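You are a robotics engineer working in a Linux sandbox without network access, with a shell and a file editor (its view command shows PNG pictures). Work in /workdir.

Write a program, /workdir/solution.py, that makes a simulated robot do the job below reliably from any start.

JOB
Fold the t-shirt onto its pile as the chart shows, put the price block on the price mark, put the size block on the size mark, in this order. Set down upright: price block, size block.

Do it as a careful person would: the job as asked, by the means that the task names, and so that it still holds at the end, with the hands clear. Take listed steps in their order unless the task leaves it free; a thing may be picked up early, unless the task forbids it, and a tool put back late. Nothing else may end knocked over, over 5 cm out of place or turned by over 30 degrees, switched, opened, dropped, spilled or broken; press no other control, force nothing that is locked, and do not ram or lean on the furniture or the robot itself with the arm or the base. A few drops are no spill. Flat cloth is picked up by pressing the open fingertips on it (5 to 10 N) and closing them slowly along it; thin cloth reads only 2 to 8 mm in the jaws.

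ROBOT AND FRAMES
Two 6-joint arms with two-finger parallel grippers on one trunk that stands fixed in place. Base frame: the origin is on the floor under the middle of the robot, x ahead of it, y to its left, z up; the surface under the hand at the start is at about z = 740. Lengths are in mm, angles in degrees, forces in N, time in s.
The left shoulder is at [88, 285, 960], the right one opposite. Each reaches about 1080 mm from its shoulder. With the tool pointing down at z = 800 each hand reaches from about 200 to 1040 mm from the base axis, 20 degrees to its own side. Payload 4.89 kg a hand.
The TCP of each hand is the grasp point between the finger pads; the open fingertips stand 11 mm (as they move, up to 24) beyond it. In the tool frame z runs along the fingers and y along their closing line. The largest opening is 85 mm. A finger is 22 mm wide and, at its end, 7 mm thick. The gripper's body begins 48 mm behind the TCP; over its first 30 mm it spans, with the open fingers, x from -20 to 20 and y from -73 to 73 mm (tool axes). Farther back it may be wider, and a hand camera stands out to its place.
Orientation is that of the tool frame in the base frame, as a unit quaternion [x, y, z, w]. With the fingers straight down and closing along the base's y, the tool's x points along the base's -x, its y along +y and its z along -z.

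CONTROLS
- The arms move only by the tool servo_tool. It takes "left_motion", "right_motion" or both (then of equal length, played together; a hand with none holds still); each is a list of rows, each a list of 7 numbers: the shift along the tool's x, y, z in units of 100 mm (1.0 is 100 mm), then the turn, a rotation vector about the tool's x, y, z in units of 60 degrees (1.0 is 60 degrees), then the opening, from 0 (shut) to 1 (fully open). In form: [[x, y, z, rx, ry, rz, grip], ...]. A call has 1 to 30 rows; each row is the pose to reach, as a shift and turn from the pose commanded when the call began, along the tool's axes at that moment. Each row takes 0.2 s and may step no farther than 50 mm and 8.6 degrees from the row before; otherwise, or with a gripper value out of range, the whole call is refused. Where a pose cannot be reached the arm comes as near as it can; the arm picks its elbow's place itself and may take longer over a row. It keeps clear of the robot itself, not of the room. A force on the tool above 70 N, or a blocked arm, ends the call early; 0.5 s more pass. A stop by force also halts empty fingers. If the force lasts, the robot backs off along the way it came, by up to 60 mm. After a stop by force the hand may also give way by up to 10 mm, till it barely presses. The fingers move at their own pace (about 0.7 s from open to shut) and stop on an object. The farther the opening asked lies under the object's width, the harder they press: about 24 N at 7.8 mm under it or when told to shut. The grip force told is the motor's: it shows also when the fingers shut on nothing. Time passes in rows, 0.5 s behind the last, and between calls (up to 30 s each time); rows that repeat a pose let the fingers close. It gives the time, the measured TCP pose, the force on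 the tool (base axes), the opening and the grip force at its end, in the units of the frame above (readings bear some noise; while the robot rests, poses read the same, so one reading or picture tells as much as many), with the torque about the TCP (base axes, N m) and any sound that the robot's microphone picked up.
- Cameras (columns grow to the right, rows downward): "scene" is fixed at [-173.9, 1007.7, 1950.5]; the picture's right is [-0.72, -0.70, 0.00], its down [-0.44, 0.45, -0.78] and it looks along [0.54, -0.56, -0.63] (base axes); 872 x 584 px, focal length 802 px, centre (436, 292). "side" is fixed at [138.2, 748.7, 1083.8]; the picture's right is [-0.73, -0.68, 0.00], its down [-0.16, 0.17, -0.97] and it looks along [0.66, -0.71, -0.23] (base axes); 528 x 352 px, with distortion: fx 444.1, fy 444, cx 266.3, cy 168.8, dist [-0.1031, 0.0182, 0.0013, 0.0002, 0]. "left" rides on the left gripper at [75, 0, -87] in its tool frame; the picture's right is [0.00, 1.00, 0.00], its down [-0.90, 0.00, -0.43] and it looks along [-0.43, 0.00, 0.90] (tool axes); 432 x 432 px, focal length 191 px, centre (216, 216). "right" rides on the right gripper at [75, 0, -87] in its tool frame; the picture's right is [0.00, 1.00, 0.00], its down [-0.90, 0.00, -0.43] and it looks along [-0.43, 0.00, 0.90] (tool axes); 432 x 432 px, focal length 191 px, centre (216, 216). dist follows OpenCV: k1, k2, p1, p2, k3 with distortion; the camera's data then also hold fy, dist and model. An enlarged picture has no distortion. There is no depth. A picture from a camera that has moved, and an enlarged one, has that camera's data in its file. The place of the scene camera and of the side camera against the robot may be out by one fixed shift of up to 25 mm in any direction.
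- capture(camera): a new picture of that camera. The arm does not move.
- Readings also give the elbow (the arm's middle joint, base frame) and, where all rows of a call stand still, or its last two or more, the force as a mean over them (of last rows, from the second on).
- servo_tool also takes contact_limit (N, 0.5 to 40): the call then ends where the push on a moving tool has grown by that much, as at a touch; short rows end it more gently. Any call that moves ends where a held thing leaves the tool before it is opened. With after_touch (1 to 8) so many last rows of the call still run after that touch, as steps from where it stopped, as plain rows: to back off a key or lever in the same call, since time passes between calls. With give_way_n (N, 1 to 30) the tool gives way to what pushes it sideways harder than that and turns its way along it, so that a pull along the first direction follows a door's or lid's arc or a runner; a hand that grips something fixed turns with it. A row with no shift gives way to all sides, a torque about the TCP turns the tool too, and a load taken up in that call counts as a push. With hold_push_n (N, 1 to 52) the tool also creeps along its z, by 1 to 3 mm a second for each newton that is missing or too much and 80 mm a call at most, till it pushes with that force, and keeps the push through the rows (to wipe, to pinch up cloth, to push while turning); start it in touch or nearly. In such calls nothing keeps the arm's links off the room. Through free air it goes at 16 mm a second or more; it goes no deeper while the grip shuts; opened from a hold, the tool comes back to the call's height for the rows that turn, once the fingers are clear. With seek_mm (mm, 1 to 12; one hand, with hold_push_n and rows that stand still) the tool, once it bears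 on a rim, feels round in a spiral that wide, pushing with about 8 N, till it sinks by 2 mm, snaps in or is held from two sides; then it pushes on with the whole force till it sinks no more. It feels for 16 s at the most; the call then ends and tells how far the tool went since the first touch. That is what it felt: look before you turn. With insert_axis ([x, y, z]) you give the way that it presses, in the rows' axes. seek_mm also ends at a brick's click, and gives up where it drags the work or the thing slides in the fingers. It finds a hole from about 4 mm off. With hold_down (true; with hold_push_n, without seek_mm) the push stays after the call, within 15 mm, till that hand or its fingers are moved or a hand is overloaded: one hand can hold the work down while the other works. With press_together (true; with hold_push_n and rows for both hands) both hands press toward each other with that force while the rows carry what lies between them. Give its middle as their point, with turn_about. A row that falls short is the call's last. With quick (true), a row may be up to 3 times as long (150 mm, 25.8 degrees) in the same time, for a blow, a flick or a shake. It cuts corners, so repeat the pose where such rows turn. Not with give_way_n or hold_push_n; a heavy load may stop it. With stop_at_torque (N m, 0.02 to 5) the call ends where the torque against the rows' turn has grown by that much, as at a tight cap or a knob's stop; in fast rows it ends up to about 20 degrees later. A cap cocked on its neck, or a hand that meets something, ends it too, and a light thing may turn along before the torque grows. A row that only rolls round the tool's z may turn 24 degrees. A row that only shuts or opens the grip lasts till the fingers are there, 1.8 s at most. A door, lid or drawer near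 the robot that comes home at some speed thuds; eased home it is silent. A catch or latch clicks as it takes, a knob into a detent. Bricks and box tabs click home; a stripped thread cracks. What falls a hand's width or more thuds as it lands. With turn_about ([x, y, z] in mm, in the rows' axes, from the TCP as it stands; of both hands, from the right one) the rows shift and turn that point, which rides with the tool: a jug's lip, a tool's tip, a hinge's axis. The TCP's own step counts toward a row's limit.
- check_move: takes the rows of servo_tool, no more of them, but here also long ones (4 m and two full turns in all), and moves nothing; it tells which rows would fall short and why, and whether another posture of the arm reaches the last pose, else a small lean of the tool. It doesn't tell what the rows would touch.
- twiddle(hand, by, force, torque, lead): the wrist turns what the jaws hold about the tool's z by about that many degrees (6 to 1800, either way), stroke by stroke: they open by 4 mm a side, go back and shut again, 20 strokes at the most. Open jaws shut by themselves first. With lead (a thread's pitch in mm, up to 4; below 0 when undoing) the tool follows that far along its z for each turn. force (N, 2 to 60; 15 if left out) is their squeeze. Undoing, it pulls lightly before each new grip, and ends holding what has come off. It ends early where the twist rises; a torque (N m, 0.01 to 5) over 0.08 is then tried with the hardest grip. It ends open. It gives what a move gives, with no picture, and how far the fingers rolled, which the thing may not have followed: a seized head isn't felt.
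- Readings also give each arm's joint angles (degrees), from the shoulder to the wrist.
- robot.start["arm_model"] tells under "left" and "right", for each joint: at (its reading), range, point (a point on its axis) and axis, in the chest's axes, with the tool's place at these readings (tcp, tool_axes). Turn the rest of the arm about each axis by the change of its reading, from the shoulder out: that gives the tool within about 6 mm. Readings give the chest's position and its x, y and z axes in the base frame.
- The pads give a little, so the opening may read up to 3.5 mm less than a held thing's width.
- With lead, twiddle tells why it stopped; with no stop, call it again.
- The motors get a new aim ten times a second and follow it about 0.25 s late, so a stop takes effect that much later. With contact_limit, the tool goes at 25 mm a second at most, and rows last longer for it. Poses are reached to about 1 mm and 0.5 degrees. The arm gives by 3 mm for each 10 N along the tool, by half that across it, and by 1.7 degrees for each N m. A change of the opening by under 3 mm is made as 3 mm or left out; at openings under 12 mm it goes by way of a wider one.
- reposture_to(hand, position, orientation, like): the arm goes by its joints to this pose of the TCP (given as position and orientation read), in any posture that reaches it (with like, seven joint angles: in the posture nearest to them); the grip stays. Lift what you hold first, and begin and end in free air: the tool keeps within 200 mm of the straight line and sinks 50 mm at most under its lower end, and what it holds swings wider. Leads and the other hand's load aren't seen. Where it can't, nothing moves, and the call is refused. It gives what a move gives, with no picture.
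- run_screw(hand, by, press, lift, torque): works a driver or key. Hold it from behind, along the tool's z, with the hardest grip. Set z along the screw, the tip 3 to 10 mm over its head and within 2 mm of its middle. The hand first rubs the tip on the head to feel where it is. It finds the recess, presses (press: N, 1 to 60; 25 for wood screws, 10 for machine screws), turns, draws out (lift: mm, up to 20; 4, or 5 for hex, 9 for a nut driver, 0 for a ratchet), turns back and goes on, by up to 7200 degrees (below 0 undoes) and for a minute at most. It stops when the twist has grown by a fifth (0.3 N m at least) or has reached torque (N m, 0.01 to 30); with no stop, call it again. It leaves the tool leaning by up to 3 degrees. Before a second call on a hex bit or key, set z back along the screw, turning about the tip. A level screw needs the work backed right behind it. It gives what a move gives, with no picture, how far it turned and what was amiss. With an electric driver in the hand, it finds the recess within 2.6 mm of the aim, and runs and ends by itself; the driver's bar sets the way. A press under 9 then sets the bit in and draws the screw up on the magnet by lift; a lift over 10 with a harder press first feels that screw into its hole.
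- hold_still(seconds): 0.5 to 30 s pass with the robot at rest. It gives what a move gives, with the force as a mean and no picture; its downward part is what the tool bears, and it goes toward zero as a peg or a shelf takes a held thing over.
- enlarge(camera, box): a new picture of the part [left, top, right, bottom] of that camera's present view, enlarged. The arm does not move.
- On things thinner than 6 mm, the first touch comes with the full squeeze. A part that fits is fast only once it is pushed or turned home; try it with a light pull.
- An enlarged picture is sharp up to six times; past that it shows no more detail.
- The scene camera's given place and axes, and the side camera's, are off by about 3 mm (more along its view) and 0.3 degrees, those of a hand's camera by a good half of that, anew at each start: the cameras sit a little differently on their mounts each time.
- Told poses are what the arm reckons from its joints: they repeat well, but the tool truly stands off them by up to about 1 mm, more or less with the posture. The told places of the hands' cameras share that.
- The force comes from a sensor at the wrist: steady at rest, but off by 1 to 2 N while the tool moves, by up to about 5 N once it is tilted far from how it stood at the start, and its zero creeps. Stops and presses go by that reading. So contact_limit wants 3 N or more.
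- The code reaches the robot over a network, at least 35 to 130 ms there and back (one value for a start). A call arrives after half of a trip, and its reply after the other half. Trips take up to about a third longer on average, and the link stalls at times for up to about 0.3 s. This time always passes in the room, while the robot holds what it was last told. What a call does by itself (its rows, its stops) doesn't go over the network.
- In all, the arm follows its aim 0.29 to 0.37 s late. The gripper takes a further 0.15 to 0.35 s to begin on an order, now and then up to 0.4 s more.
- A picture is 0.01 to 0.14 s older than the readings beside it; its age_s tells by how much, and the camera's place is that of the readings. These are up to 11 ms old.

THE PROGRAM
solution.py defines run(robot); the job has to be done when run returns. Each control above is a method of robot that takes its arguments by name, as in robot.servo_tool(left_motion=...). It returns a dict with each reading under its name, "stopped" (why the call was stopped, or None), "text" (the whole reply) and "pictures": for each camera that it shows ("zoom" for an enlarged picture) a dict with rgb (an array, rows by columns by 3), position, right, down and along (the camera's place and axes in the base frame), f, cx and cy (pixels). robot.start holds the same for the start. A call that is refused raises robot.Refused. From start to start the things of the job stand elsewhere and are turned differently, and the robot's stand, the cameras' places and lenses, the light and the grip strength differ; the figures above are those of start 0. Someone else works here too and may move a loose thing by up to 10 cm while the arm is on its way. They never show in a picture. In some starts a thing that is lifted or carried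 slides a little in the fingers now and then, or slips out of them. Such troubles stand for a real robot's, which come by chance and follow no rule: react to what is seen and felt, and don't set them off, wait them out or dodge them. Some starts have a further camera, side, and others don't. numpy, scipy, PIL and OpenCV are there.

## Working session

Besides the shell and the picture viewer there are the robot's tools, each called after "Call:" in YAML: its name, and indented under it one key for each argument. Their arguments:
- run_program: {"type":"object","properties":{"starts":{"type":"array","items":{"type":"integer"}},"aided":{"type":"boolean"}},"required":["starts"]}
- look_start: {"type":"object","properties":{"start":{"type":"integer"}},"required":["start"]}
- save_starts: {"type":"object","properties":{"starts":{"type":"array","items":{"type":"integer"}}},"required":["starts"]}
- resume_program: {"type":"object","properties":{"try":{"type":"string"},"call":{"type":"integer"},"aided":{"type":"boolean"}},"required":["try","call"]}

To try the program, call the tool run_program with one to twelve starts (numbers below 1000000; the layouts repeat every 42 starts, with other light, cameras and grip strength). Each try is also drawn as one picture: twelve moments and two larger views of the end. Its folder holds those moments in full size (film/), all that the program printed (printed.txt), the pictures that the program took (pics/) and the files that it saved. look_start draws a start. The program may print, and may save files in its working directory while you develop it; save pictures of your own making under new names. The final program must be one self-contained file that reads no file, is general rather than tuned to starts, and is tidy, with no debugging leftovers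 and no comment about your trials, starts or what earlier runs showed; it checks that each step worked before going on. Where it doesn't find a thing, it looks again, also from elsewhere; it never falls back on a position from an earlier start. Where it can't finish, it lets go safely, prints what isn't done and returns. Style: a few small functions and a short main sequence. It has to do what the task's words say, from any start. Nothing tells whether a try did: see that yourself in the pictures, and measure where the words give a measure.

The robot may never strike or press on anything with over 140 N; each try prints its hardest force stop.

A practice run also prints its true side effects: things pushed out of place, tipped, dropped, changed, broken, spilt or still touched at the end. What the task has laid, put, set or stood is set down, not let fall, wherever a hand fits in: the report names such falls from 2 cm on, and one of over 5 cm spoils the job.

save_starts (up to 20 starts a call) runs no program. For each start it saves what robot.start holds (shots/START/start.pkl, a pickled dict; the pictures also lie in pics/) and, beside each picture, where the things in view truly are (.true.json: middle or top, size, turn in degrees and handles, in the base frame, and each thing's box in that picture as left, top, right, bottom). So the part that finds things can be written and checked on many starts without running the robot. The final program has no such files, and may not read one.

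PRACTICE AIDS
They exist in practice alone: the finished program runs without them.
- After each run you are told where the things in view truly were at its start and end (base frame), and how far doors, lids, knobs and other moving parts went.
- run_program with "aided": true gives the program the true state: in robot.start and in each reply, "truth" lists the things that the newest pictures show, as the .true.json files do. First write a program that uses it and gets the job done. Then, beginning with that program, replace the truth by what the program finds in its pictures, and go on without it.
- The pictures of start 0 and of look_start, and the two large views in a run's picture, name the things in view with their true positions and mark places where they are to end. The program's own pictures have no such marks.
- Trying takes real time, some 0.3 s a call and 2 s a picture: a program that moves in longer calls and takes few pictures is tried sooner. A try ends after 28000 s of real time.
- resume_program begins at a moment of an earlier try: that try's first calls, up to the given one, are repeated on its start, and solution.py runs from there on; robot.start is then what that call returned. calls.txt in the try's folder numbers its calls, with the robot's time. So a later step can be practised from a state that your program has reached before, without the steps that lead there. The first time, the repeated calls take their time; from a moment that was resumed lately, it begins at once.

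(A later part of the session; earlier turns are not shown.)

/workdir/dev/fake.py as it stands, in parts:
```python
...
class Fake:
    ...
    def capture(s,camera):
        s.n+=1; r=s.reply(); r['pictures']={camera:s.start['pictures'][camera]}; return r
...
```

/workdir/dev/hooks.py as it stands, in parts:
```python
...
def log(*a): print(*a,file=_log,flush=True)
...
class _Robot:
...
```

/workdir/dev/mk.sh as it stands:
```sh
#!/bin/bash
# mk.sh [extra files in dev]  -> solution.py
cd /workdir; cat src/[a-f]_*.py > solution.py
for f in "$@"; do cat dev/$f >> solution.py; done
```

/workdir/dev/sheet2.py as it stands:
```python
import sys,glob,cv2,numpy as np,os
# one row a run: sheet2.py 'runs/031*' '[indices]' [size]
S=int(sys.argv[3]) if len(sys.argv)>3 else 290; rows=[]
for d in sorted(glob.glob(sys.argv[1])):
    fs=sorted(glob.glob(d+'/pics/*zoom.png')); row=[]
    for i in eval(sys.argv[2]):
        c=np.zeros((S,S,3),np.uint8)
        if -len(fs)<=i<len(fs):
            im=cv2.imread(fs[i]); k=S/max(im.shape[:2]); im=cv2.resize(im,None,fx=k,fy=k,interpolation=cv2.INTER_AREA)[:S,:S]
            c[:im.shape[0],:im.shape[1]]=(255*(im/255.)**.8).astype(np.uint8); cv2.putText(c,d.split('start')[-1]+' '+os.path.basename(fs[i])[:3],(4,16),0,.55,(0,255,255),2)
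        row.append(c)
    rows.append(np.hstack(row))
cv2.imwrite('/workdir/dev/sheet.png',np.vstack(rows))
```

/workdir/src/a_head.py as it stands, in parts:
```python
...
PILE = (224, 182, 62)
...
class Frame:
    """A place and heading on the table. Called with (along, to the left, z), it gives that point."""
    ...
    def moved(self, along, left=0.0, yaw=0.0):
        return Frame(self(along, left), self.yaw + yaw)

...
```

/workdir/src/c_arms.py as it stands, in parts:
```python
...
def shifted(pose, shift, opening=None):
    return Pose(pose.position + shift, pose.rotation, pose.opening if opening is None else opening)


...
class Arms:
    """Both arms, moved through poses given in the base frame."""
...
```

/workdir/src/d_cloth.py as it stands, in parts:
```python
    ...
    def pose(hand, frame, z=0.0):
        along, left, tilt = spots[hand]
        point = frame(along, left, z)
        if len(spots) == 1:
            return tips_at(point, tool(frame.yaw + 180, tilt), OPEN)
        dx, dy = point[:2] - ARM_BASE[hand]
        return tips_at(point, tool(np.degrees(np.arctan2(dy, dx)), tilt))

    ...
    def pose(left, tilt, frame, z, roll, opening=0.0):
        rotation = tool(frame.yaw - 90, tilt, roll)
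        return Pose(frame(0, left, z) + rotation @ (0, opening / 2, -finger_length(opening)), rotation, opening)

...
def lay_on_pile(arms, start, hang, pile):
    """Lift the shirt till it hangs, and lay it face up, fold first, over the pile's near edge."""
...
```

Call:
run_program:
  starts: [42,43,49,52,54,56,57,59,60,62,63,64]
  aided: true

```text
start 42: the program ran to its end; ended at 233 s after 123 calls; force stops 0; side effects: none; picture: runs/034_start42/film.png
truly, at the start (base frame, mm): orange t-shirt middle [866.0, -223.0, 742.0], its own corners (two of the hem, then the upper outer ends) [[636.0, -393.0, 742.0], [633.0, -60.0, 742.0], [978.0, 30.0, 743.0], [984.0, -474.0, 743.0]], the middle of its top edge [1069.0, -221.0, 742.0], 100% lying open; price block middle [665.0, 371.0, 757.0], turned 94.0 degrees; price mark top [647.0, 240.0, 740.0], turned -90.0 degrees; size block middle [803.0, 378.0, 757.0], turned 112.0 degrees; size mark top [647.0, 145.0, 740.0], turned -90.0 degrees; folded orange t-shirt middle [790.0, 176.0, 792.0], turned -79.0 degrees; folded orange t-shirt middle [801.0, 182.0, 771.0], turned -78.0 degrees; folded orange t-shirt middle [795.0, 186.0, 750.0], turned -80.0 degrees
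truly, at the end (base frame, mm): orange t-shirt middle [786.0, 171.0, 806.0], its own corners (two of the hem, then the upper outer ends) [[880.0, 235.0, 813.0], [906.0, 169.0, 815.0], [779.0, 210.0, 816.0], [819.0, 129.0, 801.0]], the middle of its top edge [885.0, 194.0, 808.0], 27% lying open; price block middle [648.0, 241.0, 757.0], turned 90.0 degrees; price mark top [647.0, 240.0, 740.0], turned -90.0 degrees; size block middle [647.0, 146.0, 757.0], turned 90.0 degrees; size mark top [647.0, 145.0, 740.0], turned -90.0 degrees; folded orange t-shirt middle [811.0, 233.0, 792.0], turned -84.0 degrees; folded orange t-shirt middle [807.0, 210.0, 770.0], turned -99.0 degrees; folded orange t-shirt middle [792.0, 179.0, 750.0], turned -76.0 degrees; basket tray middle [545.0, -945.0, 978.0], turned 179.0 degrees

start 43: the program ran to its end; ended at 241 s after 134 calls; force stops 0; side effects: none; picture: runs/034_start43/film.png
truly, at the start (base frame, mm): orange t-shirt middle [849.0, -193.0, 742.0], its own corners (two of the hem, then the upper outer ends) [[626.0, -371.0, 742.0], [610.0, -38.0, 742.0], [951.0, 65.0, 743.0], [976.0, -440.0, 743.0]], the middle of its top edge [1052.0, -183.0, 742.0], 100% lying open; price block middle [663.0, 409.0, 757.0], turned 63.0 degrees; price mark top [647.0, 290.0, 740.0], turned -90.0 degrees; size block middle [752.0, 449.0, 757.0], turned -152.0 degrees; size mark top [647.0, 195.0, 740.0], turned -90.0 degrees
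truly, at the end (base frame, mm): orange t-shirt middle [834.0, 219.0, 814.0], its own corners (two of the hem, then the upper outer ends) [[941.0, 259.0, 815.0], [947.0, 202.0, 816.0], [836.0, 256.0, 815.0], [860.0, 178.0, 811.0]], the middle of its top edge [935.0, 227.0, 808.0], 27% lying open; price block middle [648.0, 290.0, 757.0], turned 90.0 degrees; price mark top [647.0, 290.0, 740.0], turned -90.0 degrees; size block middle [647.0, 198.0, 757.0], turned -90.0 degrees; size mark top [647.0, 195.0, 740.0], turned -90.0 degrees; folded orange t-shirt middle [847.0, 211.0, 792.0], turned -86.0 degrees; folded orange t-shirt middle [860.0, 214.0, 771.0], turned -85.0 degrees; folded orange t-shirt middle [854.0, 217.0, 750.0], turned -88.0 degrees; basket tray middle [545.0, -895.0, 978.0], turned 179.0 degrees

start 49: the program ran to its end; ended at 241 s after 124 calls; force stops 0; side effects: none; picture: runs/034_start49/film.png
truly, at the start (base frame, mm): orange t-shirt middle [850.0, -287.0, 742.0], its own corners (two of the hem, then the upper outer ends) [[617.0, -452.0, 742.0], [620.0, -119.0, 742.0], [967.0, -36.0, 743.0], [963.0, -541.0, 743.0]], the middle of its top edge [1053.0, -289.0, 742.0], 100% lying open; price block middle [843.0, 335.0, 757.0], turned -28.0 degrees; price mark top [647.0, 190.0, 740.0], turned -90.0 degrees; size block middle [711.0, 329.0, 757.0], turned -43.0 degrees; size mark top [647.0, 95.0, 740.0], turned -90.0 degrees; folded orange t-shirt middle [854.0, 158.0, 792.0], turned -99.0 degrees; folded orange t-shirt middle [864.0, 149.0, 771.0], turned -98.0 degrees; folded orange t-shirt middle [858.0, 154.0, 750.0], turned -100.0 degrees
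truly, at the end (base frame, mm): orange t-shirt middle [837.0, 156.0, 815.0], its own corners (two of the hem, then the upper outer ends) [[934.0, 161.0, 824.0], [946.0, 113.0, 813.0], [853.0, 190.0, 815.0], [855.0, 94.0, 811.0]], the middle of its top edge [942.0, 151.0, 820.0], 26% lying open; price block middle [648.0, 190.0, 757.0], turned -90.0 degrees; price mark top [647.0, 190.0, 740.0], turned -90.0 degrees; size block middle [647.0, 94.0, 757.0], turned -90.0 degrees; size mark top [647.0, 95.0, 740.0], turned -90.0 degrees; folded orange t-shirt middle [855.0, 158.0, 792.0], turned -99.0 degrees; folded orange t-shirt middle [864.0, 149.0, 771.0], turned -98.0 degrees; folded orange t-shirt middle [858.0, 154.0, 750.0], turned -100.0 degrees

start 52: the program ran to its end; ended at 243 s after 132 calls; force stops 0; side effects: none; picture: runs/034_start52/film.png
truly, at the start (base frame, mm): orange t-shirt middle [841.0, -305.0, 742.0], its own corners (two of the hem, then the upper outer ends) [[622.0, -488.0, 742.0], [598.0, -156.0, 742.0], [937.0, -45.0, 743.0], [974.0, -548.0, 743.0]], the middle of its top edge [1043.0, -290.0, 742.0], 100% lying open; price block middle [643.0, 336.0, 757.0], turned 76.0 degrees; price mark top [647.0, 190.0, 740.0], turned -90.0 degrees; size block middle [837.0, 351.0, 757.0], turned 108.0 degrees; size mark top [647.0, 95.0, 740.0], turned -90.0 degrees; folded orange t-shirt middle [761.0, 161.0, 792.0], turned -93.0 degrees; folded orange t-shirt middle [772.0, 157.0, 771.0], turned -92.0 degrees; folded orange t-shirt middle [765.0, 160.0, 750.0], turned -95.0 degrees
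truly, at the end (base frame, mm): orange t-shirt middle [756.0, 163.0, 813.0], its own corners (two of the hem, then the upper outer ends) [[871.0, 176.0, 813.0], [871.0, 118.0, 814.0], [754.0, 209.0, 818.0], [772.0, 110.0, 811.0]], the middle of its top edge [858.0, 159.0, 808.0], 28% lying open; price block middle [637.0, 189.0, 757.0], turned 88.0 degrees; price mark top [647.0, 190.0, 740.0], turned -90.0 degrees; size block middle [632.0, 95.0, 757.0], turned 90.0 degrees; size mark top [647.0, 95.0, 740.0], turned -90.0 degrees; folded orange t-shirt middle [768.0, 159.0, 792.0], turned -92.0 degrees; folded orange t-shirt middle [775.0, 156.0, 771.0], turned -92.0 degrees; folded orange t-shirt middle [769.0, 160.0, 750.0], turned -95.0 degrees

start 54: the program ran to its end; ended at 236 s after 123 calls; force stops 0; side effects: none; picture: runs/034_start54/film.png
truly, at the start (base frame, mm): orange t-shirt middle [840.0, -269.0, 742.0], its own corners (two of the hem, then the upper outer ends) [[620.0, -451.0, 742.0], [598.0, -119.0, 742.0], [938.0, -9.0, 743.0], [972.0, -513.0, 743.0]], the middle of its top edge [1042.0, -255.0, 742.0], 100% lying open; price block middle [767.0, 283.0, 757.0], turned -113.0 degrees; price mark top [647.0, 190.0, 740.0], turned -90.0 degrees; size block middle [885.0, 335.0, 757.0], turned -173.0 degrees; size mark top [647.0, 95.0, 740.0], turned -90.0 degrees; folded orange t-shirt middle [795.0, 112.0, 792.0], turned -84.0 degrees; folded orange t-shirt middle [808.0, 116.0, 771.0], turned -83.0 degrees; folded orange t-shirt middle [801.0, 119.0, 750.0], turned -86.0 degrees
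truly, at the end (base frame, mm): orange t-shirt middle [784.0, 107.0, 815.0], its own corners (two of the hem, then the upper outer ends) [[884.0, 167.0, 813.0], [892.0, 114.0, 815.0], [781.0, 151.0, 816.0], [806.0, 67.0, 812.0]], the middle of its top edge [882.0, 125.0, 813.0], 27% lying open; price block middle [646.0, 191.0, 757.0], turned -90.0 degrees; price mark top [647.0, 190.0, 740.0], turned -90.0 degrees; size block middle [645.0, 95.0, 757.0], turned -90.0 degrees; size mark top [647.0, 95.0, 740.0], turned -90.0 degrees; folded orange t-shirt middle [795.0, 112.0, 792.0], turned -84.0 degrees; folded orange t-shirt middle [808.0, 116.0, 771.0], turned -83.0 degrees; folded orange t-shirt middle [801.0, 119.0, 750.0], turned -86.0 degrees

start 56: the program ran to its end; ended at 235 s after 123 calls; force stops 0; side effects: none; picture: runs/034_start56/film.png
truly, at the start (base frame, mm): orange t-shirt middle [819.0, -201.0, 742.0], its own corners (two of the hem, then the upper outer ends) [[588.0, -368.0, 742.0], [587.0, -35.0, 742.0], [934.0, 51.0, 743.0], [934.0, -454.0, 743.0]], the middle of its top edge [1022.0, -201.0, 742.0], 100% lying open; price block middle [757.0, 364.0, 757.0], turned 46.0 degrees; price mark top [647.0, 240.0, 740.0], turned -90.0 degrees; size block middle [890.0, 334.0, 757.0], turned 10.0 degrees; size mark top [647.0, 145.0, 740.0], turned -90.0 degrees; folded orange t-shirt middle [773.0, 166.0, 792.0], turned -96.0 degrees; folded orange t-shirt middle [783.0, 160.0, 771.0], turned -95.0 degrees; folded orange t-shirt middle [777.0, 164.0, 750.0], turned -97.0 degrees
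truly, at the end (base frame, mm): orange t-shirt middle [757.0, 167.0, 814.0], its own corners (two of the hem, then the upper outer ends) [[863.0, 178.0, 819.0], [858.0, 117.0, 813.0], [773.0, 201.0, 816.0], [768.0, 114.0, 811.0]], the middle of its top edge [863.0, 159.0, 812.0], 27% lying open; price block middle [650.0, 236.0, 757.0], turned 85.0 degrees; price mark top [647.0, 240.0, 740.0], turned -90.0 degrees; size block middle [643.0, 143.0, 757.0], turned 85.0 degrees; size mark top [647.0, 145.0, 740.0], turned -90.0 degrees; folded orange t-shirt middle [773.0, 166.0, 792.0], turned -96.0 degrees; folded orange t-shirt middle [783.0, 160.0, 771.0], turned -95.0 degrees; folded orange t-shirt middle [777.0, 164.0, 750.0], turned -97.0 degrees; basket tray middle [545.0, -945.0, 978.0], turned 179.0 degrees

start 57: the program ran to its end; ended at 283 s after 155 calls; force stops 0; side effects: none; picture: runs/034_start57/film.png
truly, at the start (base frame, mm): orange t-shirt middle [889.0, -279.0, 742.0], its own corners (two of the hem, then the upper outer ends) [[644.0, -425.0, 742.0], [672.0, -94.0, 742.0], [1025.0, -37.0, 743.0], [982.0, -540.0, 743.0]], the middle of its top edge [1091.0, -296.0, 742.0], 100% lying open; price block middle [724.0, 400.0, 757.0], turned 2.0 degrees; price mark top [697.0, 240.0, 740.0], turned -90.0 degrees; size block middle [914.0, 409.0, 757.0], turned 70.0 degrees; size mark top [697.0, 145.0, 740.0], turned -90.0 degrees; folded orange t-shirt middle [837.0, 165.0, 792.0], turned -75.0 degrees; folded orange t-shirt middle [848.0, 168.0, 771.0], turned -74.0 degrees; folded orange t-shirt middle [841.0, 174.0, 750.0], turned -77.0 degrees
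truly, at the end (base frame, mm): orange t-shirt middle [829.0, 163.0, 814.0], its own corners (two of the hem, then the upper outer ends) [[923.0, 219.0, 827.0], [947.0, 160.0, 814.0], [824.0, 207.0, 816.0], [865.0, 121.0, 811.0]], the middle of its top edge [928.0, 190.0, 815.0], 27% lying open; price block middle [699.0, 257.0, 757.0], turned 90.0 degrees; price mark top [697.0, 240.0, 740.0], turned -90.0 degrees; size block middle [698.0, 145.0, 757.0], turned 105.0 degrees; size mark top [697.0, 145.0, 740.0], turned -90.0 degrees; folded orange t-shirt middle [837.0, 164.0, 792.0], turned -74.0 degrees; folded orange t-shirt middle [849.0, 167.0, 771.0], turned -73.0 degrees; folded orange t-shirt middle [841.0, 172.0, 750.0], turned -76.0 degrees

start 59: the program ran to its end; ended at 225 s after 123 calls; force stops 0; side effects: none; picture: runs/034_start59/film.png
truly, at the start (base frame, mm): orange t-shirt middle [850.0, -286.0, 742.0], its own corners (two of the hem, then the upper outer ends) [[619.0, -454.0, 742.0], [618.0, -121.0, 742.0], [964.0, -34.0, 743.0], [966.0, -538.0, 743.0]], the middle of its top edge [1053.0, -286.0, 742.0], 100% lying open; price block middle [642.0, 363.0, 757.0], turned 136.0 degrees; price mark top [647.0, 190.0, 740.0], turned -90.0 degrees; size block middle [828.0, 333.0, 757.0], turned 49.0 degrees; size mark top [647.0, 95.0, 740.0], turned -90.0 degrees; folded orange t-shirt middle [766.0, 144.0, 792.0], turned -68.0 degrees; folded orange t-shirt middle [777.0, 143.0, 771.0], turned -67.0 degrees; folded orange t-shirt middle [769.0, 147.0, 750.0], turned -69.0 degrees
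truly, at the end (base frame, mm): orange t-shirt middle [768.0, 138.0, 814.0], its own corners (two of the hem, then the upper outer ends) [[853.0, 203.0, 814.0], [874.0, 153.0, 813.0], [751.0, 195.0, 816.0], [811.0, 105.0, 812.0]], the middle of its top edge [866.0, 184.0, 810.0], 27% lying open; price block middle [646.0, 206.0, 757.0], turned 23.0 degrees; price mark top [647.0, 190.0, 740.0], turned -90.0 degrees; size block middle [650.0, 95.0, 757.0], turned 113.0 degrees; size mark top [647.0, 95.0, 740.0], turned -90.0 degrees; folded orange t-shirt middle [772.0, 143.0, 792.0], turned -66.0 degrees; folded orange t-shirt middle [781.0, 140.0, 771.0], turned -65.0 degrees; folded orange t-shirt middle [773.0, 144.0, 750.0], turned -68.0 degrees

start 60: the program ran to its end; ended at 232 s after 124 calls; force stops 0; side effects: none; picture: runs/034_start60/film.png
truly, at the start (base frame, mm): orange t-shirt middle [849.0, -340.0, 742.0], its own corners (two of the hem, then the upper outer ends) [[604.0, -487.0, 742.0], [632.0, -155.0, 742.0], [984.0, -98.0, 743.0], [943.0, -601.0, 743.0]], the middle of its top edge [1051.0, -357.0, 742.0], 100% lying open; price block middle [823.0, 260.0, 757.0], turned 152.0 degrees; price mark top [647.0, 140.0, 740.0], turned -90.0 degrees; size block middle [693.0, 284.0, 757.0], turned -163.0 degrees; size mark top [647.0, 45.0, 740.0], turned -90.0 degrees; folded orange t-shirt middle [768.0, 84.0, 792.0], turned -89.0 degrees; folded orange t-shirt middle [781.0, 84.0, 771.0], turned -88.0 degrees; folded orange t-shirt middle [773.0, 87.0, 750.0], turned -91.0 degrees
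truly, at the end (base frame, mm): orange t-shirt middle [758.0, 87.0, 813.0], its own corners (two of the hem, then the upper outer ends) [[866.0, 114.0, 813.0], [866.0, 47.0, 812.0], [768.0, 140.0, 816.0], [767.0, 35.0, 811.0]], the middle of its top edge [866.0, 95.0, 810.0], 28% lying open; price block middle [637.0, 141.0, 757.0], turned -90.0 degrees; price mark top [647.0, 140.0, 740.0], turned -90.0 degrees; size block middle [645.0, 46.0, 757.0], turned -89.0 degrees; size mark top [647.0, 45.0, 740.0], turned -90.0 degrees; folded orange t-shirt middle [775.0, 85.0, 792.0], turned -89.0 degrees; folded orange t-shirt middle [785.0, 84.0, 771.0], turned -88.0 degrees; folded orange t-shirt middle [777.0, 87.0, 750.0], turned -91.0 degrees

start 62: the program ran to its end; ended at 237 s after 126 calls; force stops 0; side effects: none; picture: runs/034_start62/film.png
truly, at the start (base frame, mm): orange t-shirt middle [844.0, -319.0, 742.0], its own corners (two of the hem, then the upper outer ends) [[615.0, -489.0, 742.0], [610.0, -156.0, 742.0], [955.0, -65.0, 743.0], [962.0, -570.0, 743.0]], the middle of its top edge [1047.0, -316.0, 742.0], 100% lying open; price block middle [713.0, 297.0, 757.0], turned -11.0 degrees; price mark top [647.0, 190.0, 740.0], turned -90.0 degrees; size block middle [789.0, 307.0, 757.0], turned 150.0 degrees; size mark top [647.0, 95.0, 740.0], turned -90.0 degrees; folded orange t-shirt middle [811.0, 144.0, 792.0], turned -88.0 degrees; folded orange t-shirt middle [824.0, 145.0, 771.0], turned -87.0 degrees; folded orange t-shirt middle [816.0, 148.0, 750.0], turned -90.0 degrees
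truly, at the end (base frame, mm): orange t-shirt middle [795.0, 144.0, 815.0], its own corners (two of the hem, then the upper outer ends) [[900.0, 175.0, 816.0], [895.0, 129.0, 812.0], [804.0, 192.0, 816.0], [813.0, 89.0, 811.0]], the middle of its top edge [901.0, 151.0, 812.0], 26% lying open; price block middle [641.0, 192.0, 757.0], turned 90.0 degrees; price mark top [647.0, 190.0, 740.0], turned -90.0 degrees; size block middle [650.0, 96.0, 757.0], turned -89.0 degrees; size mark top [647.0, 95.0, 740.0], turned -90.0 degrees; folded orange t-shirt middle [811.0, 144.0, 792.0], turned -89.0 degrees; folded orange t-shirt middle [824.0, 145.0, 771.0], turned -87.0 degrees; folded orange t-shirt middle [816.0, 148.0, 750.0], turned -90.0 degrees

start 63: the program ran to its end; ended at 233 s after 124 calls; force stops 0; side effects: none; picture: runs/034_start63/film.png
truly, at the start (base frame, mm): orange t-shirt middle [867.0, -327.0, 742.0], its own corners (two of the hem, then the upper outer ends) [[635.0, -494.0, 742.0], [635.0, -161.0, 742.0], [982.0, -75.0, 743.0], [982.0, -580.0, 743.0]], the middle of its top edge [1070.0, -327.0, 742.0], 100% lying open; price block middle [823.0, 294.0, 757.0], turned -172.0 degrees; price mark top [647.0, 190.0, 740.0], turned -90.0 degrees; size block middle [727.0, 322.0, 757.0], turned 132.0 degrees; size mark top [647.0, 95.0, 740.0], turned -90.0 degrees; folded orange t-shirt middle [763.0, 127.0, 792.0], turned -104.0 degrees; folded orange t-shirt middle [772.0, 117.0, 771.0], turned -103.0 degrees; folded orange t-shirt middle [767.0, 126.0, 750.0], turned -106.0 degrees
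truly, at the end (base frame, mm): orange t-shirt middle [759.0, 126.0, 814.0], its own corners (two of the hem, then the upper outer ends) [[866.0, 122.0, 814.0], [852.0, 67.0, 813.0], [776.0, 178.0, 816.0], [768.0, 68.0, 811.0]], the middle of its top edge [862.0, 105.0, 811.0], 27% lying open; price block middle [649.0, 188.0, 757.0], turned -104.0 degrees; price mark top [647.0, 190.0, 740.0], turned -90.0 degrees; size block middle [627.0, 100.0, 757.0], turned 76.0 degrees; size mark top [647.0, 95.0, 740.0], turned -90.0 degrees; folded orange t-shirt middle [769.0, 124.0, 792.0], turned -103.0 degrees; folded orange t-shirt middle [775.0, 116.0, 771.0], turned -103.0 degrees; folded orange t-shirt middle [770.0, 125.0, 750.0], turned -106.0 degrees

start 64: the program ran to its end; ended at 236 s after 127 calls; force stops 0; side effects: none; picture: runs/034_start64/film.png
truly, at the start (base frame, mm): orange t-shirt middle [850.0, -316.0, 742.0], its own corners (two of the hem, then the upper outer ends) [[607.0, -464.0, 742.0], [632.0, -132.0, 742.0], [983.0, -73.0, 743.0], [945.0, -576.0, 742.0]], the middle of its top edge [1052.0, -331.0, 742.0], 100% lying open; price block middle [648.0, 353.0, 757.0], turned -33.0 degrees; price mark top [647.0, 190.0, 740.0], turned -90.0 degrees; size block middle [807.0, 363.0, 757.0], turned -143.0 degrees; size mark top [647.0, 95.0, 740.0], turned -90.0 degrees; folded orange t-shirt middle [802.0, 150.0, 792.0], turned -78.0 degrees
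truly, at the end (base frame, mm): orange t-shirt middle [789.0, 150.0, 813.0], its own corners (two of the hem, then the upper outer ends) [[891.0, 192.0, 817.0], [899.0, 134.0, 812.0], [788.0, 200.0, 815.0], [820.0, 97.0, 811.0]], the middle of its top edge [889.0, 178.0, 814.0], 27% lying open; price block middle [648.0, 190.0, 757.0], turned -90.0 degrees; price mark top [647.0, 190.0, 740.0], turned -90.0 degrees; size block middle [647.0, 96.0, 757.0], turned -90.0 degrees; size mark top [647.0, 95.0, 740.0], turned -90.0 degrees; folded orange t-shirt middle [802.0, 150.0, 792.0], turned -78.0 degrees; folded orange t-shirt middle [814.0, 155.0, 771.0], turned -77.0 degrees; folded orange t-shirt middle [807.0, 160.0, 750.0], turned -80.0 degrees
```

View /workdir/runs/034_start42/film.png

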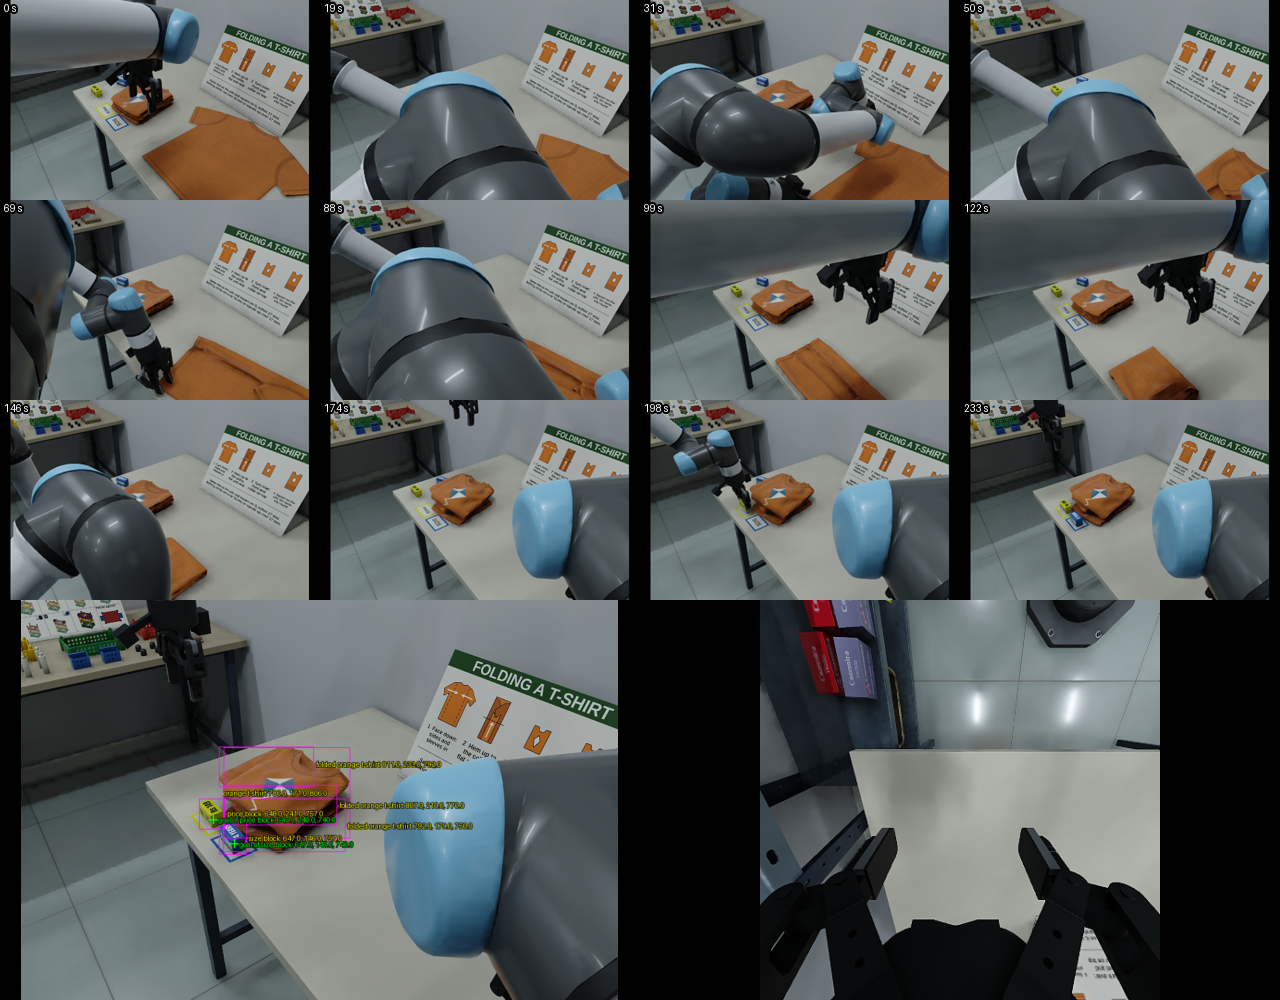

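```bash
cd /workdir; grep -v truth runs/034_start42/log.txt | sed -n '/turn_to_edge/,$p' | cut -c1-230 | head -60; cat runs/034_start42/printed.txt | head
```

```text
[67] slide<turn_to_edge t=133 | r [ 656 -150  761] e[-0.4  0.  -0.5] F[ 2.1 -0.1  6. ] w85.7 f1.2 
[68] slide<turn_to_edge t=134 | r [ 655 -150  818] e[-1.3 -0.1 -3.6] F[-0.2  0.  -0.9] w85.1 f0.1 
[69] make_way<look t=136 | r [ 634 -150 1071] e[-0.2 -0.5  1. ] F[-0.7 -0.6 -0.4] w85.1 f0.1 
[70] capture right
  > find_band (F(758,-152,-180.3) 211.6 185.9)
[71] enlarge right
[72] make_way<look t=139 | r [ 600 -521 1000] e[ 0.3 -1.2 -0.5] F[-0.1 -0.2 -0.6] w85.1 f0.0 
[73] make_way<look t=141 | l [ 814  187 1069] e[-0.3  1.4 -0.7] F[-0.7 -0.2  0.1] w85.1 f0.0 
[74] capture left
  > find_pile F(789,177,11.8)
[75] approach<scoop_up t=146 | l [588 -76 743] e[ 0.9 -0.4  0. ] F[-0.9  0.7 -3.6] w85.1 f0.0 | r [ 586 -222  744] e[0.3 0.7 0.3] F[ 1.3 -1.2 -1.6] w85.1 f0.0 
[76] scoop_up<turn_onto_pile t=148 | l [588 -77 791] e[ 1.1 -0.6 -0.2] F[-1.6 -0.5 -3.9] w85.1 f0.0 | r [ 586 -223  792] e[0.2 0.4 0.2] F[ 1.2 -1.5 -2. ] w85.1 f0.1 
[77] enlarge left
[78] enlarge right
[79] scoop_up<turn_onto_pile t=151 | l [557 -70 760] e[ 0.9 -0.3  0.4] F[-0.4  1.  -1.7] w6.7 f21.3 | r [ 554 -225  761] e[0.6 0.  0.6] F[ 1.9 -1.3 -0.6] w5.9 f19.6 
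[80] carry<lay_on_pile t=154 | l [683 -71 956] e[ 1.3 -0.3 -0.4] F[-1.1  0.5 -2.7] w6.7 f20.8 | r [ 680 -226  959] e[ 0.3 -0.3  0.8] F[ 1.1 -0.7 -2.4] w5.3 f41.1 
[81] carry<lay_on_pile t=160 | l [ 598  219 1024] e[ 0.4 -0.6  0.4] F[-0.8 -0.4 -3.5] w6.7 f20.9 | r [ 628   67 1027] e[ 0.6 -0.3  1.6] F[ 1.4 -1.9 -2.7] w5.3 f40.6 
[82] carry<lay_on_pile t=164 | l [786 259 845] e[ 0.2 -0.4 -0.1] F[-0.3  0.1 -1.4] w6.7 f20.2 | r [815 106 847] e[-0.7 -0.8  0.3] F[ 0.9 -0.9 -0.9] w5.3 f40.7 
[83] lay_on_pile<turn_onto_pile t=167 | l [825 261 956] e[ 0.5  0.1 -0.7] F[-0.1  0.4 -2.5] w85.1 f0.0 | r [853 117 956] e[-0.5 -0.  -1.3] F[ 1.1 -1.2 -2. ] w84.8 f0.1 
[84] make_way<look t=171 | r [ 599 -520 1001] e[-0.6  0.2  1. ] F[ 0.4 -0.3 -0.8] w84.8 f0.0 
[85] make_way<look t=174 | l [ 818  195 1100] e[ 0.7 -0.2  0.2] F[-0.1  0.6 -0.2] w85.1 f0.1 
[86] capture left
  > find_pile F(797,188,13.9)
  pile fold end F(679,154,11.8)
[87] check_square<fold_shirt t=177 | l [704 313 957] e[ 0.7 -0.7 -0. ] F[-0.5  1.2 -1. ] w85.1 f0.1 
[88] enlarge left
[89] make_way<check_square t=180 | l [ 804  102 1090] e[ 0.9 -0.2 -0.1] F[-0.4  0.7  0.4] w85.1 f0.0 
[90] enlarge left
[91] make_way<check_square t=182 | l [ 734  177 1090] e[ 0.8 -0.2 -0.2] F[ 0.2  0.4 -0.1] w85.1 f0.1 
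[92] enlarge left
[93] make_way<check_square t=183 | l [ 804  252 1090] e[ 0.6 -0.2 -0.4] F[0.  0.  0.4] w85.1 f0.0 
[94] enlarge left
[95] make_way<look t=185 | l [ 776  341 1040] e[ 0.4 -0.3 -0.2] F[ 0.2 -0.5  0.6] w85.1 f0.1 
[96] capture left
  > find_block F(664,372,94.1)
  > find_block F(804,379,112.6)
  > plan_grasp ((270 10) F(646,241,-270.0))
[97] approach<pick_up t=188 | l [661 372 864] e[-0.1  0.1  0.4] F[ 0.7 -0.1  0.6] w85.1 f0.0 
[98] capture left
  > find_block F(663,372,93.8)
[99] approach<pick_up t=189 | l [660 371 809] e[ 0.1 -0.5  0.3] F[ 0.4 -0.3  0.8] w77.3 f0.0 
[100] pick_up<set_block t=192 | l [660 371 774] e[ 0.4 -0.5  0.4] F[-0.5  0.2  0.6] w77.3 f0.0 
[101] pick_up<set_block t=194 | l [660 371 774] e[ 0.4 -0.5  0.5] F[-0.1  0.2  3.2] w55.2 f40.6 
[102] put_down<set_block t=198 | l [643 240 789] e[ 0.9 -0.5  0. ] F[ 0.8  0.9 -0.2] w55.2 f40.9 
[103] put_down<set_block t=200 | l [643 241 774] e[0.6 0.1 9.2] F[1.3 0.  0.5] w55.2 f40.3 stopped in row 7 (left hand): the force on the tool changed by as much as was asked; the commanded pose now lies on the row's line, as far 
[104] put_down<set_block t=202 | l [643 241 774] e[0.  0.1 0. ] F[ 0.8  0.2 -0.1] w66.9 f0.1 
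[105] put_down<set_block t=203 | l [643 241 894] e[-0.2  0.2 -0.1] F[-0.1  0.4 -0.5] w66.9 f0.1 
[106] make_way<look t=205 | l [ 636  241 1040] e[-0.1  0.1  0.2] F[-0.1  0.1  0. ] w85.1 f0.1 
[107] capture left
  > stands_at True
[108] make_way<look t=207 | l [ 777  341 1040] e[ 0.8  0.1 -0.5] F[-0.3 -0.2 -0.2] w85.1 f0.0 
[109] capture left
  > find_block F(804,379,112.4)
  > find_block None
  > plan_grasp ((270 10) F(646,146,-270.0))
[110] approach<pick_up t=209 | l [801 377 863] e[-0.1 -0.8 -0.7] F[0.4 0.  0.9] w85.1 f0.1 
[111] capture left
  > find_block F(801,378,112.2)
[112] approach<pick_up t=211 | l [798 376 808] e[ 0.5 -0.8 -0.3] F[ 0.3 -0.1 -0.5] w77.3 f0.0 
[113] pick_up<set_block t=213 | l [798 376 775] e[ 0.5 -0.5  0.8] F[1.1 1.8 3.4] w77.3 f0.7 
```

```bash
cd /workdir; ls runs/034_start42/ runs/034_start42/film; python3 dev/sheet2.py 'runs/034_start42' '[-7,-6,-5,-4,-2]' 400; for d in runs/034*; do echo ${d##*start} $(grep "carry<lay" $d/log.txt | sed 's/.* w\([0-9.]*\) f\([0-9.]*\) .* w\([0-9.]*\) f\([0-9.]*\) .*/\1,\3(\2,\4)/'); done
```

```text
runs/034_start42/:
calls.txt
film
film.png
log.txt
pics
printed.txt
scan_094_pile.pkl
solution.py

runs/034_start42/film:
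00_0s.png
01_19s.png
02_31s.png
03_50s.png
04_69s.png
05_88s.png
06_99s.png
07_122s.png
08_146s.png
09_174s.png
10_198s.png
11_233s.png
42 6.7,5.3(20.8,41.1) 6.7,5.3(20.9,40.6) 6.7,5.3(20.2,40.7)
43 7.7,6.0(15.9,14.4) 7.7,6.0(16.3,15.0) 7.7,6.0(16.0,14.2)
49 6.3,6.3(24.8,17.3) 6.3,6.3(24.5,17.6) 6.3,6.3(24.6,16.4)
52 6.0,7.1(14.8,14.3) 6.0,7.1(15.7,14.7) 6.0,7.1(15.2,14.5)
54 6.7,5.2(20.2,35.1) 6.7,5.2(21.2,35.0) 6.7,5.2(20.8,34.1)
56 6.8,6.0(17.3,17.0) 6.8,6.0(17.2,16.4) 6.8,6.0(17.0,17.0)
57 7.2,7.2(15.7,18.5) 7.2,7.2(15.5,17.8) 7.2,7.2(15.4,17.9)
59 6.7,7.0(15.5,16.0) 6.7,7.0(15.3,15.4) 6.7,7.0(15.8,15.9)
60 4.9,6.8(27.5,17.4) 4.9,6.8(28.2,17.0) 4.9,6.8(28.1,17.2)
62 6.6,6.3(14.6,13.7) 6.6,6.3(15.0,13.6) 6.6,6.3(14.2,13.9)
63 6.1,6.7(17.6,22.6) 5.2,6.7(41.7,22.9) 5.2,6.7(42.1,23.0)
64 8.1,6.3(26.8,22.2) 8.1,6.3(26.3,22.5) 7.8,6.3(26.1,22.1)
```

View /workdir/dev/sheet.png

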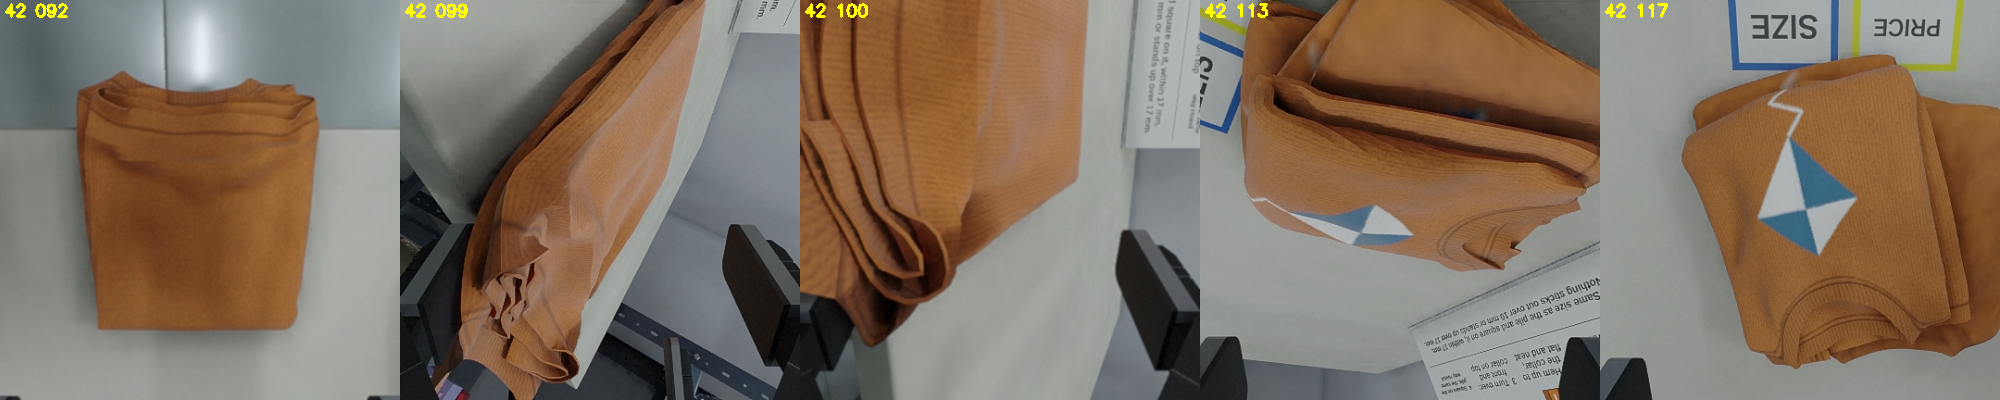

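```bash
cd /workdir; cat > dev/x9.py <<'EOF'
_move=Arms.move
SPLIT=1
def _tr(s):
    s.robot.capture(camera='scene')
    T=s.robot.truth
    log('   PILE',[(np.round(t['centre']).astype(int).tolist(),t['yaw']) for t in T if t['name'].startswith('folded')],'SHIRT',[{k:v for k,v in t.items() if k not in('name','box','own_corners')} for t in T if t['name']=='orange t-shirt'])
def _move2(s,ways,step=48,**o):
    _move(s,ways,step,**o); _tr(s)
Arms.move=_move2
def run(robot):
    arms=Arms(_Robot(robot)); arms.pose={h:shifted(p,0,0.) for h,p in arms.pose.items()}
    parcel=Frame((758,-152),-180.3); hang=758-585+8.4; pile=Frame((789,177),11.8)
    _tr(arms)
    lay_on_pile(arms,parcel.moved(hang,yaw=180),hang,pile)
EOF
grep -m1 table_edge runs/034_start42/log.txt; dev/mk.sh hooks.py x9.py; sed -n 78,82p runs/034_start42/calls.txt | cut -c1-150; ls runs/034_start42/pics | tail -62 | grep png | tr '\n' ' '
```

```text
  > table_edge 583
78 148.0 s enlarge
79 150.8 s servo_tool
80 154.4 s servo_tool
81 159.8 s servo_tool
82 164.0 s servo_tool
008_right.png 017_right.png 029_right.png 030_zoom.png 040_right.png 052_right.png 053_zoom.png 054_right.png 063_right.png 065_zoom.png 073_right.png 080_right.png 082_right.png 083_zoom.png 091_right.png 092_zoom.png 095_left.png 099_zoom.png 100_zoom.png 111_left.png 113_zoom.png 115_zoom.png 117_zoom.png 119_zoom.png 122_left.png 124_left.png 134_left.png 136_left.png 139_left.png 150_left.png 152_left.png 
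```

Call:
resume_program:
  try: "034_start42"
  call: 79
  aided: true

```text
start 42: the program ran to its end; ended at 168 s after 9 calls; force stops 0; side effects: none; picture: runs/035_start42/film.png
truly, at the start (base frame, mm): orange t-shirt middle [866.0, -223.0, 742.0], its own corners (two of the hem, then the upper outer ends) [[636.0, -393.0, 742.0], [633.0, -60.0, 742.0], [978.0, 30.0, 743.0], [984.0, -474.0, 743.0]], the middle of its top edge [1069.0, -221.0, 742.0], 100% lying open; price block middle [665.0, 371.0, 757.0], turned 94.0 degrees; price mark top [647.0, 240.0, 740.0], turned -90.0 degrees; size block middle [803.0, 378.0, 757.0], turned 112.0 degrees; size mark top [647.0, 145.0, 740.0], turned -90.0 degrees; folded orange t-shirt middle [790.0, 176.0, 792.0], turned -79.0 degrees; folded orange t-shirt middle [801.0, 182.0, 771.0], turned -78.0 degrees; folded orange t-shirt middle [795.0, 186.0, 750.0], turned -80.0 degrees
truly, at the end (base frame, mm): orange t-shirt middle [784.0, 173.0, 814.0], its own corners (two of the hem, then the upper outer ends) [[879.0, 235.0, 813.0], [902.0, 172.0, 814.0], [778.0, 216.0, 815.0], [815.0, 129.0, 811.0]], the middle of its top edge [884.0, 197.0, 809.0], 28% lying open; price block middle [665.0, 371.0, 757.0], turned 94.0 degrees; price mark top [647.0, 240.0, 740.0], turned -90.0 degrees; size block middle [803.0, 378.0, 757.0], turned 112.0 degrees; size mark top [647.0, 145.0, 740.0], turned -90.0 degrees; folded orange t-shirt middle [790.0, 176.0, 792.0], turned -79.0 degrees; folded orange t-shirt middle [801.0, 182.0, 771.0], turned -78.0 degrees; folded orange t-shirt middle [795.0, 186.0, 750.0], turned -80.0 degrees; folding chart middle [1174.0, -68.0, 879.0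], turned -89.0 degrees
```

```bash
cd /workdir; cut -c1-520 runs/035*/log.txt | grep -v "truth\|capture"; ls runs/035*/pics | tail -12 | grep png
```

```text
   PILE [([790, 176, 792], -79.0), ([795, 186, 750], -80.0), ([801, 182, 771], -78.0)] SHIRT [{'centre': [658.0, -151.0, 751.0], 'corners': [[562.0, -242.0, 754.0], [751.0, -241.0, 745.0], [754.0, -62.0, 756.0], [563.0, -56.0, 759.0]], 'top_z': 773.0, 'lies_open': 0.27, 'neck': [549.0, -157.0, 738.0]}]
[2] carry<lay_on_pile t=155 | l [683 -70 954] e[ 0.9  0.6 -1.1] F[ 0.   0.1 -3.1] w6.7 f20.5 | r [ 679 -225  957] e[-0.6  0.5  0.1] F[ 1.1 -0.8 -2.4] w5.3 f40.6 
   PILE [([790, 176, 792], -79.0), ([801, 182, 771], -78.0), ([795, 186, 750], -80.0)] SHIRT [{'centre': [720.0, -153.0, 863.0], 'corners': [[685.0, -243.0, 949.0], [752.0, -244.0, 778.0], [752.0, -66.0, 790.0], [688.0, -55.0, 952.0]], 'top_z': 960.0, 'lies_open': 0.11, 'neck': [668.0, -157.0, 936.0]}]
[4] carry<lay_on_pile t=160 | l [ 598  220 1022] e[ 0.6  0.1 -0.5] F[-0.3 -0.4 -3. ] w6.7 f20.7 | r [ 628   68 1023] e[-0.1  0.2 -0.2] F[ 1.  -1.5 -2.4] w5.3 f40.8 
   PILE [([790, 176, 792], -79.0), ([801, 182, 771], -78.0), ([795, 186, 750], -80.0)] SHIRT [{'centre': [649.0, 146.0, 930.0], 'corners': [[638.0, 52.0, 1016.0], [695.0, 63.0, 843.0], [657.0, 239.0, 867.0], [601.0, 236.0, 1020.0]], 'top_z': 1028.0, 'lies_open': 0.11, 'neck': [602.0, 131.0, 1003.0]}]
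[6] carry<lay_on_pile t=165 | l [785 259 845] e[ 0.4 -0.1 -0.4] F[ 0.5  0.  -0.6] w6.7 f21.0 | r [814 107 847] e[-0.4  0.6  0.2] F[ 1.4 -1.3 -0.2] w5.3 f40.8 
   PILE [([790, 176, 792], -79.0), ([801, 182, 771], -78.0), ([795, 186, 750], -80.0)] SHIRT [{'centre': [776.0, 170.0, 816.0], 'corners': [[720.0, 61.0, 824.0], [858.0, 100.0, 817.0], [817.0, 278.0, 810.0], [672.0, 236.0, 809.0]], 'top_z': 853.0, 'lies_open': 0.22, 'neck': [789.0, 170.0, 831.0]}]
[8] lay_on_pile<run t=168 | l [824 260 956] e[ 0.4 -0.4 -1. ] F[-0.3  0.1 -3.7] w85.1 f0.1 | r [852 117 957] e[-0.6  0.1 -0.6] F[ 1.9 -1.  -2.3] w85.1 f0.1 
   PILE [([790, 176, 792], -79.0), ([801, 182, 771], -78.0), ([795, 186, 750], -80.0)] SHIRT [{'centre': [784.0, 173.0, 814.0], 'corners': [[719.0, 60.0, 823.0], [918.0, 121.0, 805.0], [859.0, 295.0, 818.0], [672.0, 236.0, 808.0]], 'top_z': 835.0, 'lies_open': 0.28, 'neck': [884.0, 197.0, 809.0]}]
103_scene.png
105_scene.png
107_scene.png
109_scene.png
111_scene.png
```

```bash
cd /workdir; cat > dev/x10.py <<'EOF'
def run(robot):
    arms=Arms(_Robot(robot))
    for c in('scene','left','right'):
        arms.robot.capture(camera=c); T=arms.robot.truth
        log('   PILE',[(np.round(t['centre']).astype(int).tolist(),t['yaw']) for t in T if t['name'].startswith('folded')],'SHIRT',[{k:v for k,v in t.items() if k not in('name','box','own_corners')} for t in T if t['name']=='orange t-shirt'])
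EOF
dev/mk.sh hooks.py x10.py
```

```text
(no output)
```

Call:
resume_program:
  try: "034_start42"
  call: 81
  aided: true

```text
start 42: the program ran to its end; ended at 160 s after 3 calls; force stops 0; side effects: child tee is still touched; picture: runs/036_start42/film.png
truly, at the start (base frame, mm): orange t-shirt middle [866.0, -223.0, 742.0], its own corners (two of the hem, then the upper outer ends) [[636.0, -393.0, 742.0], [633.0, -60.0, 742.0], [978.0, 30.0, 743.0], [984.0, -474.0, 743.0]], the middle of its top edge [1069.0, -221.0, 742.0], 100% lying open; price block middle [665.0, 371.0, 757.0], turned 94.0 degrees; price mark top [647.0, 240.0, 740.0], turned -90.0 degrees; size block middle [803.0, 378.0, 757.0], turned 112.0 degrees; size mark top [647.0, 145.0, 740.0], turned -90.0 degrees; folded orange t-shirt middle [790.0, 176.0, 792.0], turned -79.0 degrees; folded orange t-shirt middle [801.0, 182.0, 771.0], turned -78.0 degrees; folded orange t-shirt middle [795.0, 186.0, 750.0], turned -80.0 degrees
truly, at the end (base frame, mm): orange t-shirt middle [649.0, 145.0, 933.0], its own corners (two of the hem, then the upper outer ends) [[605.0, 170.0, 1013.0], [616.0, 106.0, 1014.0], [636.0, 185.0, 941.0], [670.0, 97.0, 955.0]], the middle of its top edge [602.0, 131.0, 1006.0], 10% lying open; price block middle [665.0, 371.0, 757.0], turned 94.0 degrees; price mark top [647.0, 240.0, 740.0], turned -90.0 degrees; size block middle [803.0, 378.0, 757.0], turned 112.0 degrees; size mark top [647.0, 145.0, 740.0], turned -90.0 degrees; folded orange t-shirt middle [790.0, 176.0, 792.0], turned -79.0 degrees; folded orange t-shirt middle [801.0, 182.0, 771.0], turned -78.0 degrees; folded orange t-shirt middle [795.0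, 186.0, 750.0], turned -80.0 degrees
```

Call:
resume_program:
  try: "034_start42"
  call: 83
  aided: true

```text
start 42: the program ran to its end; ended at 167 s after 3 calls; force stops 0; side effects: none; picture: runs/037_start42/film.png
truly, at the start (base frame, mm): orange t-shirt middle [866.0, -223.0, 742.0], its own corners (two of the hem, then the upper outer ends) [[636.0, -393.0, 742.0], [633.0, -60.0, 742.0], [978.0, 30.0, 743.0], [984.0, -474.0, 743.0]], the middle of its top edge [1069.0, -221.0, 742.0], 100% lying open; price block middle [665.0, 371.0, 757.0], turned 94.0 degrees; price mark top [647.0, 240.0, 740.0], turned -90.0 degrees; size block middle [803.0, 378.0, 757.0], turned 112.0 degrees; size mark top [647.0, 145.0, 740.0], turned -90.0 degrees; folded orange t-shirt middle [790.0, 176.0, 792.0], turned -79.0 degrees; folded orange t-shirt middle [801.0, 182.0, 771.0], turned -78.0 degrees; folded orange t-shirt middle [795.0, 186.0, 750.0], turned -80.0 degrees
truly, at the end (base frame, mm): orange t-shirt middle [785.0, 173.0, 807.0], its own corners (two of the hem, then the upper outer ends) [[880.0, 236.0, 813.0], [905.0, 171.0, 815.0], [778.0, 214.0, 816.0], [818.0, 131.0, 803.0]], the middle of its top edge [884.0, 197.0, 808.0], 27% lying open; price block middle [665.0, 371.0, 757.0], turned 94.0 degrees; price mark top [647.0, 240.0, 740.0], turned -90.0 degrees; size block middle [803.0, 378.0, 757.0], turned 112.0 degrees; size mark top [647.0, 145.0, 740.0], turned -90.0 degrees; folded orange t-shirt middle [811.0, 233.0, 792.0], turned -86.0 degrees; folded orange t-shirt middle [806.0, 209.0, 771.0], turned -100.0 degrees; folded orange t-shirt middle [792.0, 180.0, 750.0], turned -76.0 degrees;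 folding chart middle [1174.0, -68.0, 879.0], turned -89.0 degrees
```

Call:
resume_program:
  try: "034_start42"
  call: 82
  aided: true

```text
start 42: the program ran to its end; ended at 164 s after 3 calls; force stops 0; side effects: child tee is still touched; picture: runs/038_start42/film.png
truly, at the start (base frame, mm): orange t-shirt middle [866.0, -223.0, 742.0], its own corners (two of the hem, then the upper outer ends) [[636.0, -393.0, 742.0], [633.0, -60.0, 742.0], [978.0, 30.0, 743.0], [984.0, -474.0, 743.0]], the middle of its top edge [1069.0, -221.0, 742.0], 100% lying open; price block middle [665.0, 371.0, 757.0], turned 94.0 degrees; price mark top [647.0, 240.0, 740.0], turned -90.0 degrees; size block middle [803.0, 378.0, 757.0], turned 112.0 degrees; size mark top [647.0, 145.0, 740.0], turned -90.0 degrees; folded orange t-shirt middle [790.0, 176.0, 792.0], turned -79.0 degrees; folded orange t-shirt middle [801.0, 182.0, 771.0], turned -78.0 degrees; folded orange t-shirt middle [795.0, 186.0, 750.0], turned -80.0 degrees
truly, at the end (base frame, mm): orange t-shirt middle [777.0, 171.0, 811.0], its own corners (two of the hem, then the upper outer ends) [[802.0, 210.0, 845.0], [803.0, 146.0, 837.0], [779.0, 214.0, 816.0], [817.0, 130.0, 801.0]], the middle of its top edge [790.0, 170.0, 830.0], 21% lying open; price block middle [665.0, 371.0, 757.0], turned 94.0 degrees; price mark top [647.0, 240.0, 740.0], turned -90.0 degrees; size block middle [803.0, 378.0, 757.0], turned 112.0 degrees; size mark top [647.0, 145.0, 740.0], turned -90.0 degrees; folded orange t-shirt middle [811.0, 233.0, 792.0], turned -86.0 degrees; folded orange t-shirt middle [806.0, 209.0, 771.0], turned -100.0 degrees; folded orange t-shirt middle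 [792.0, 180.0, 750.0], turned -76.0 degrees; folding chart middle [1174.0, -68.0, 879.0], turned -89.0 degrees
```

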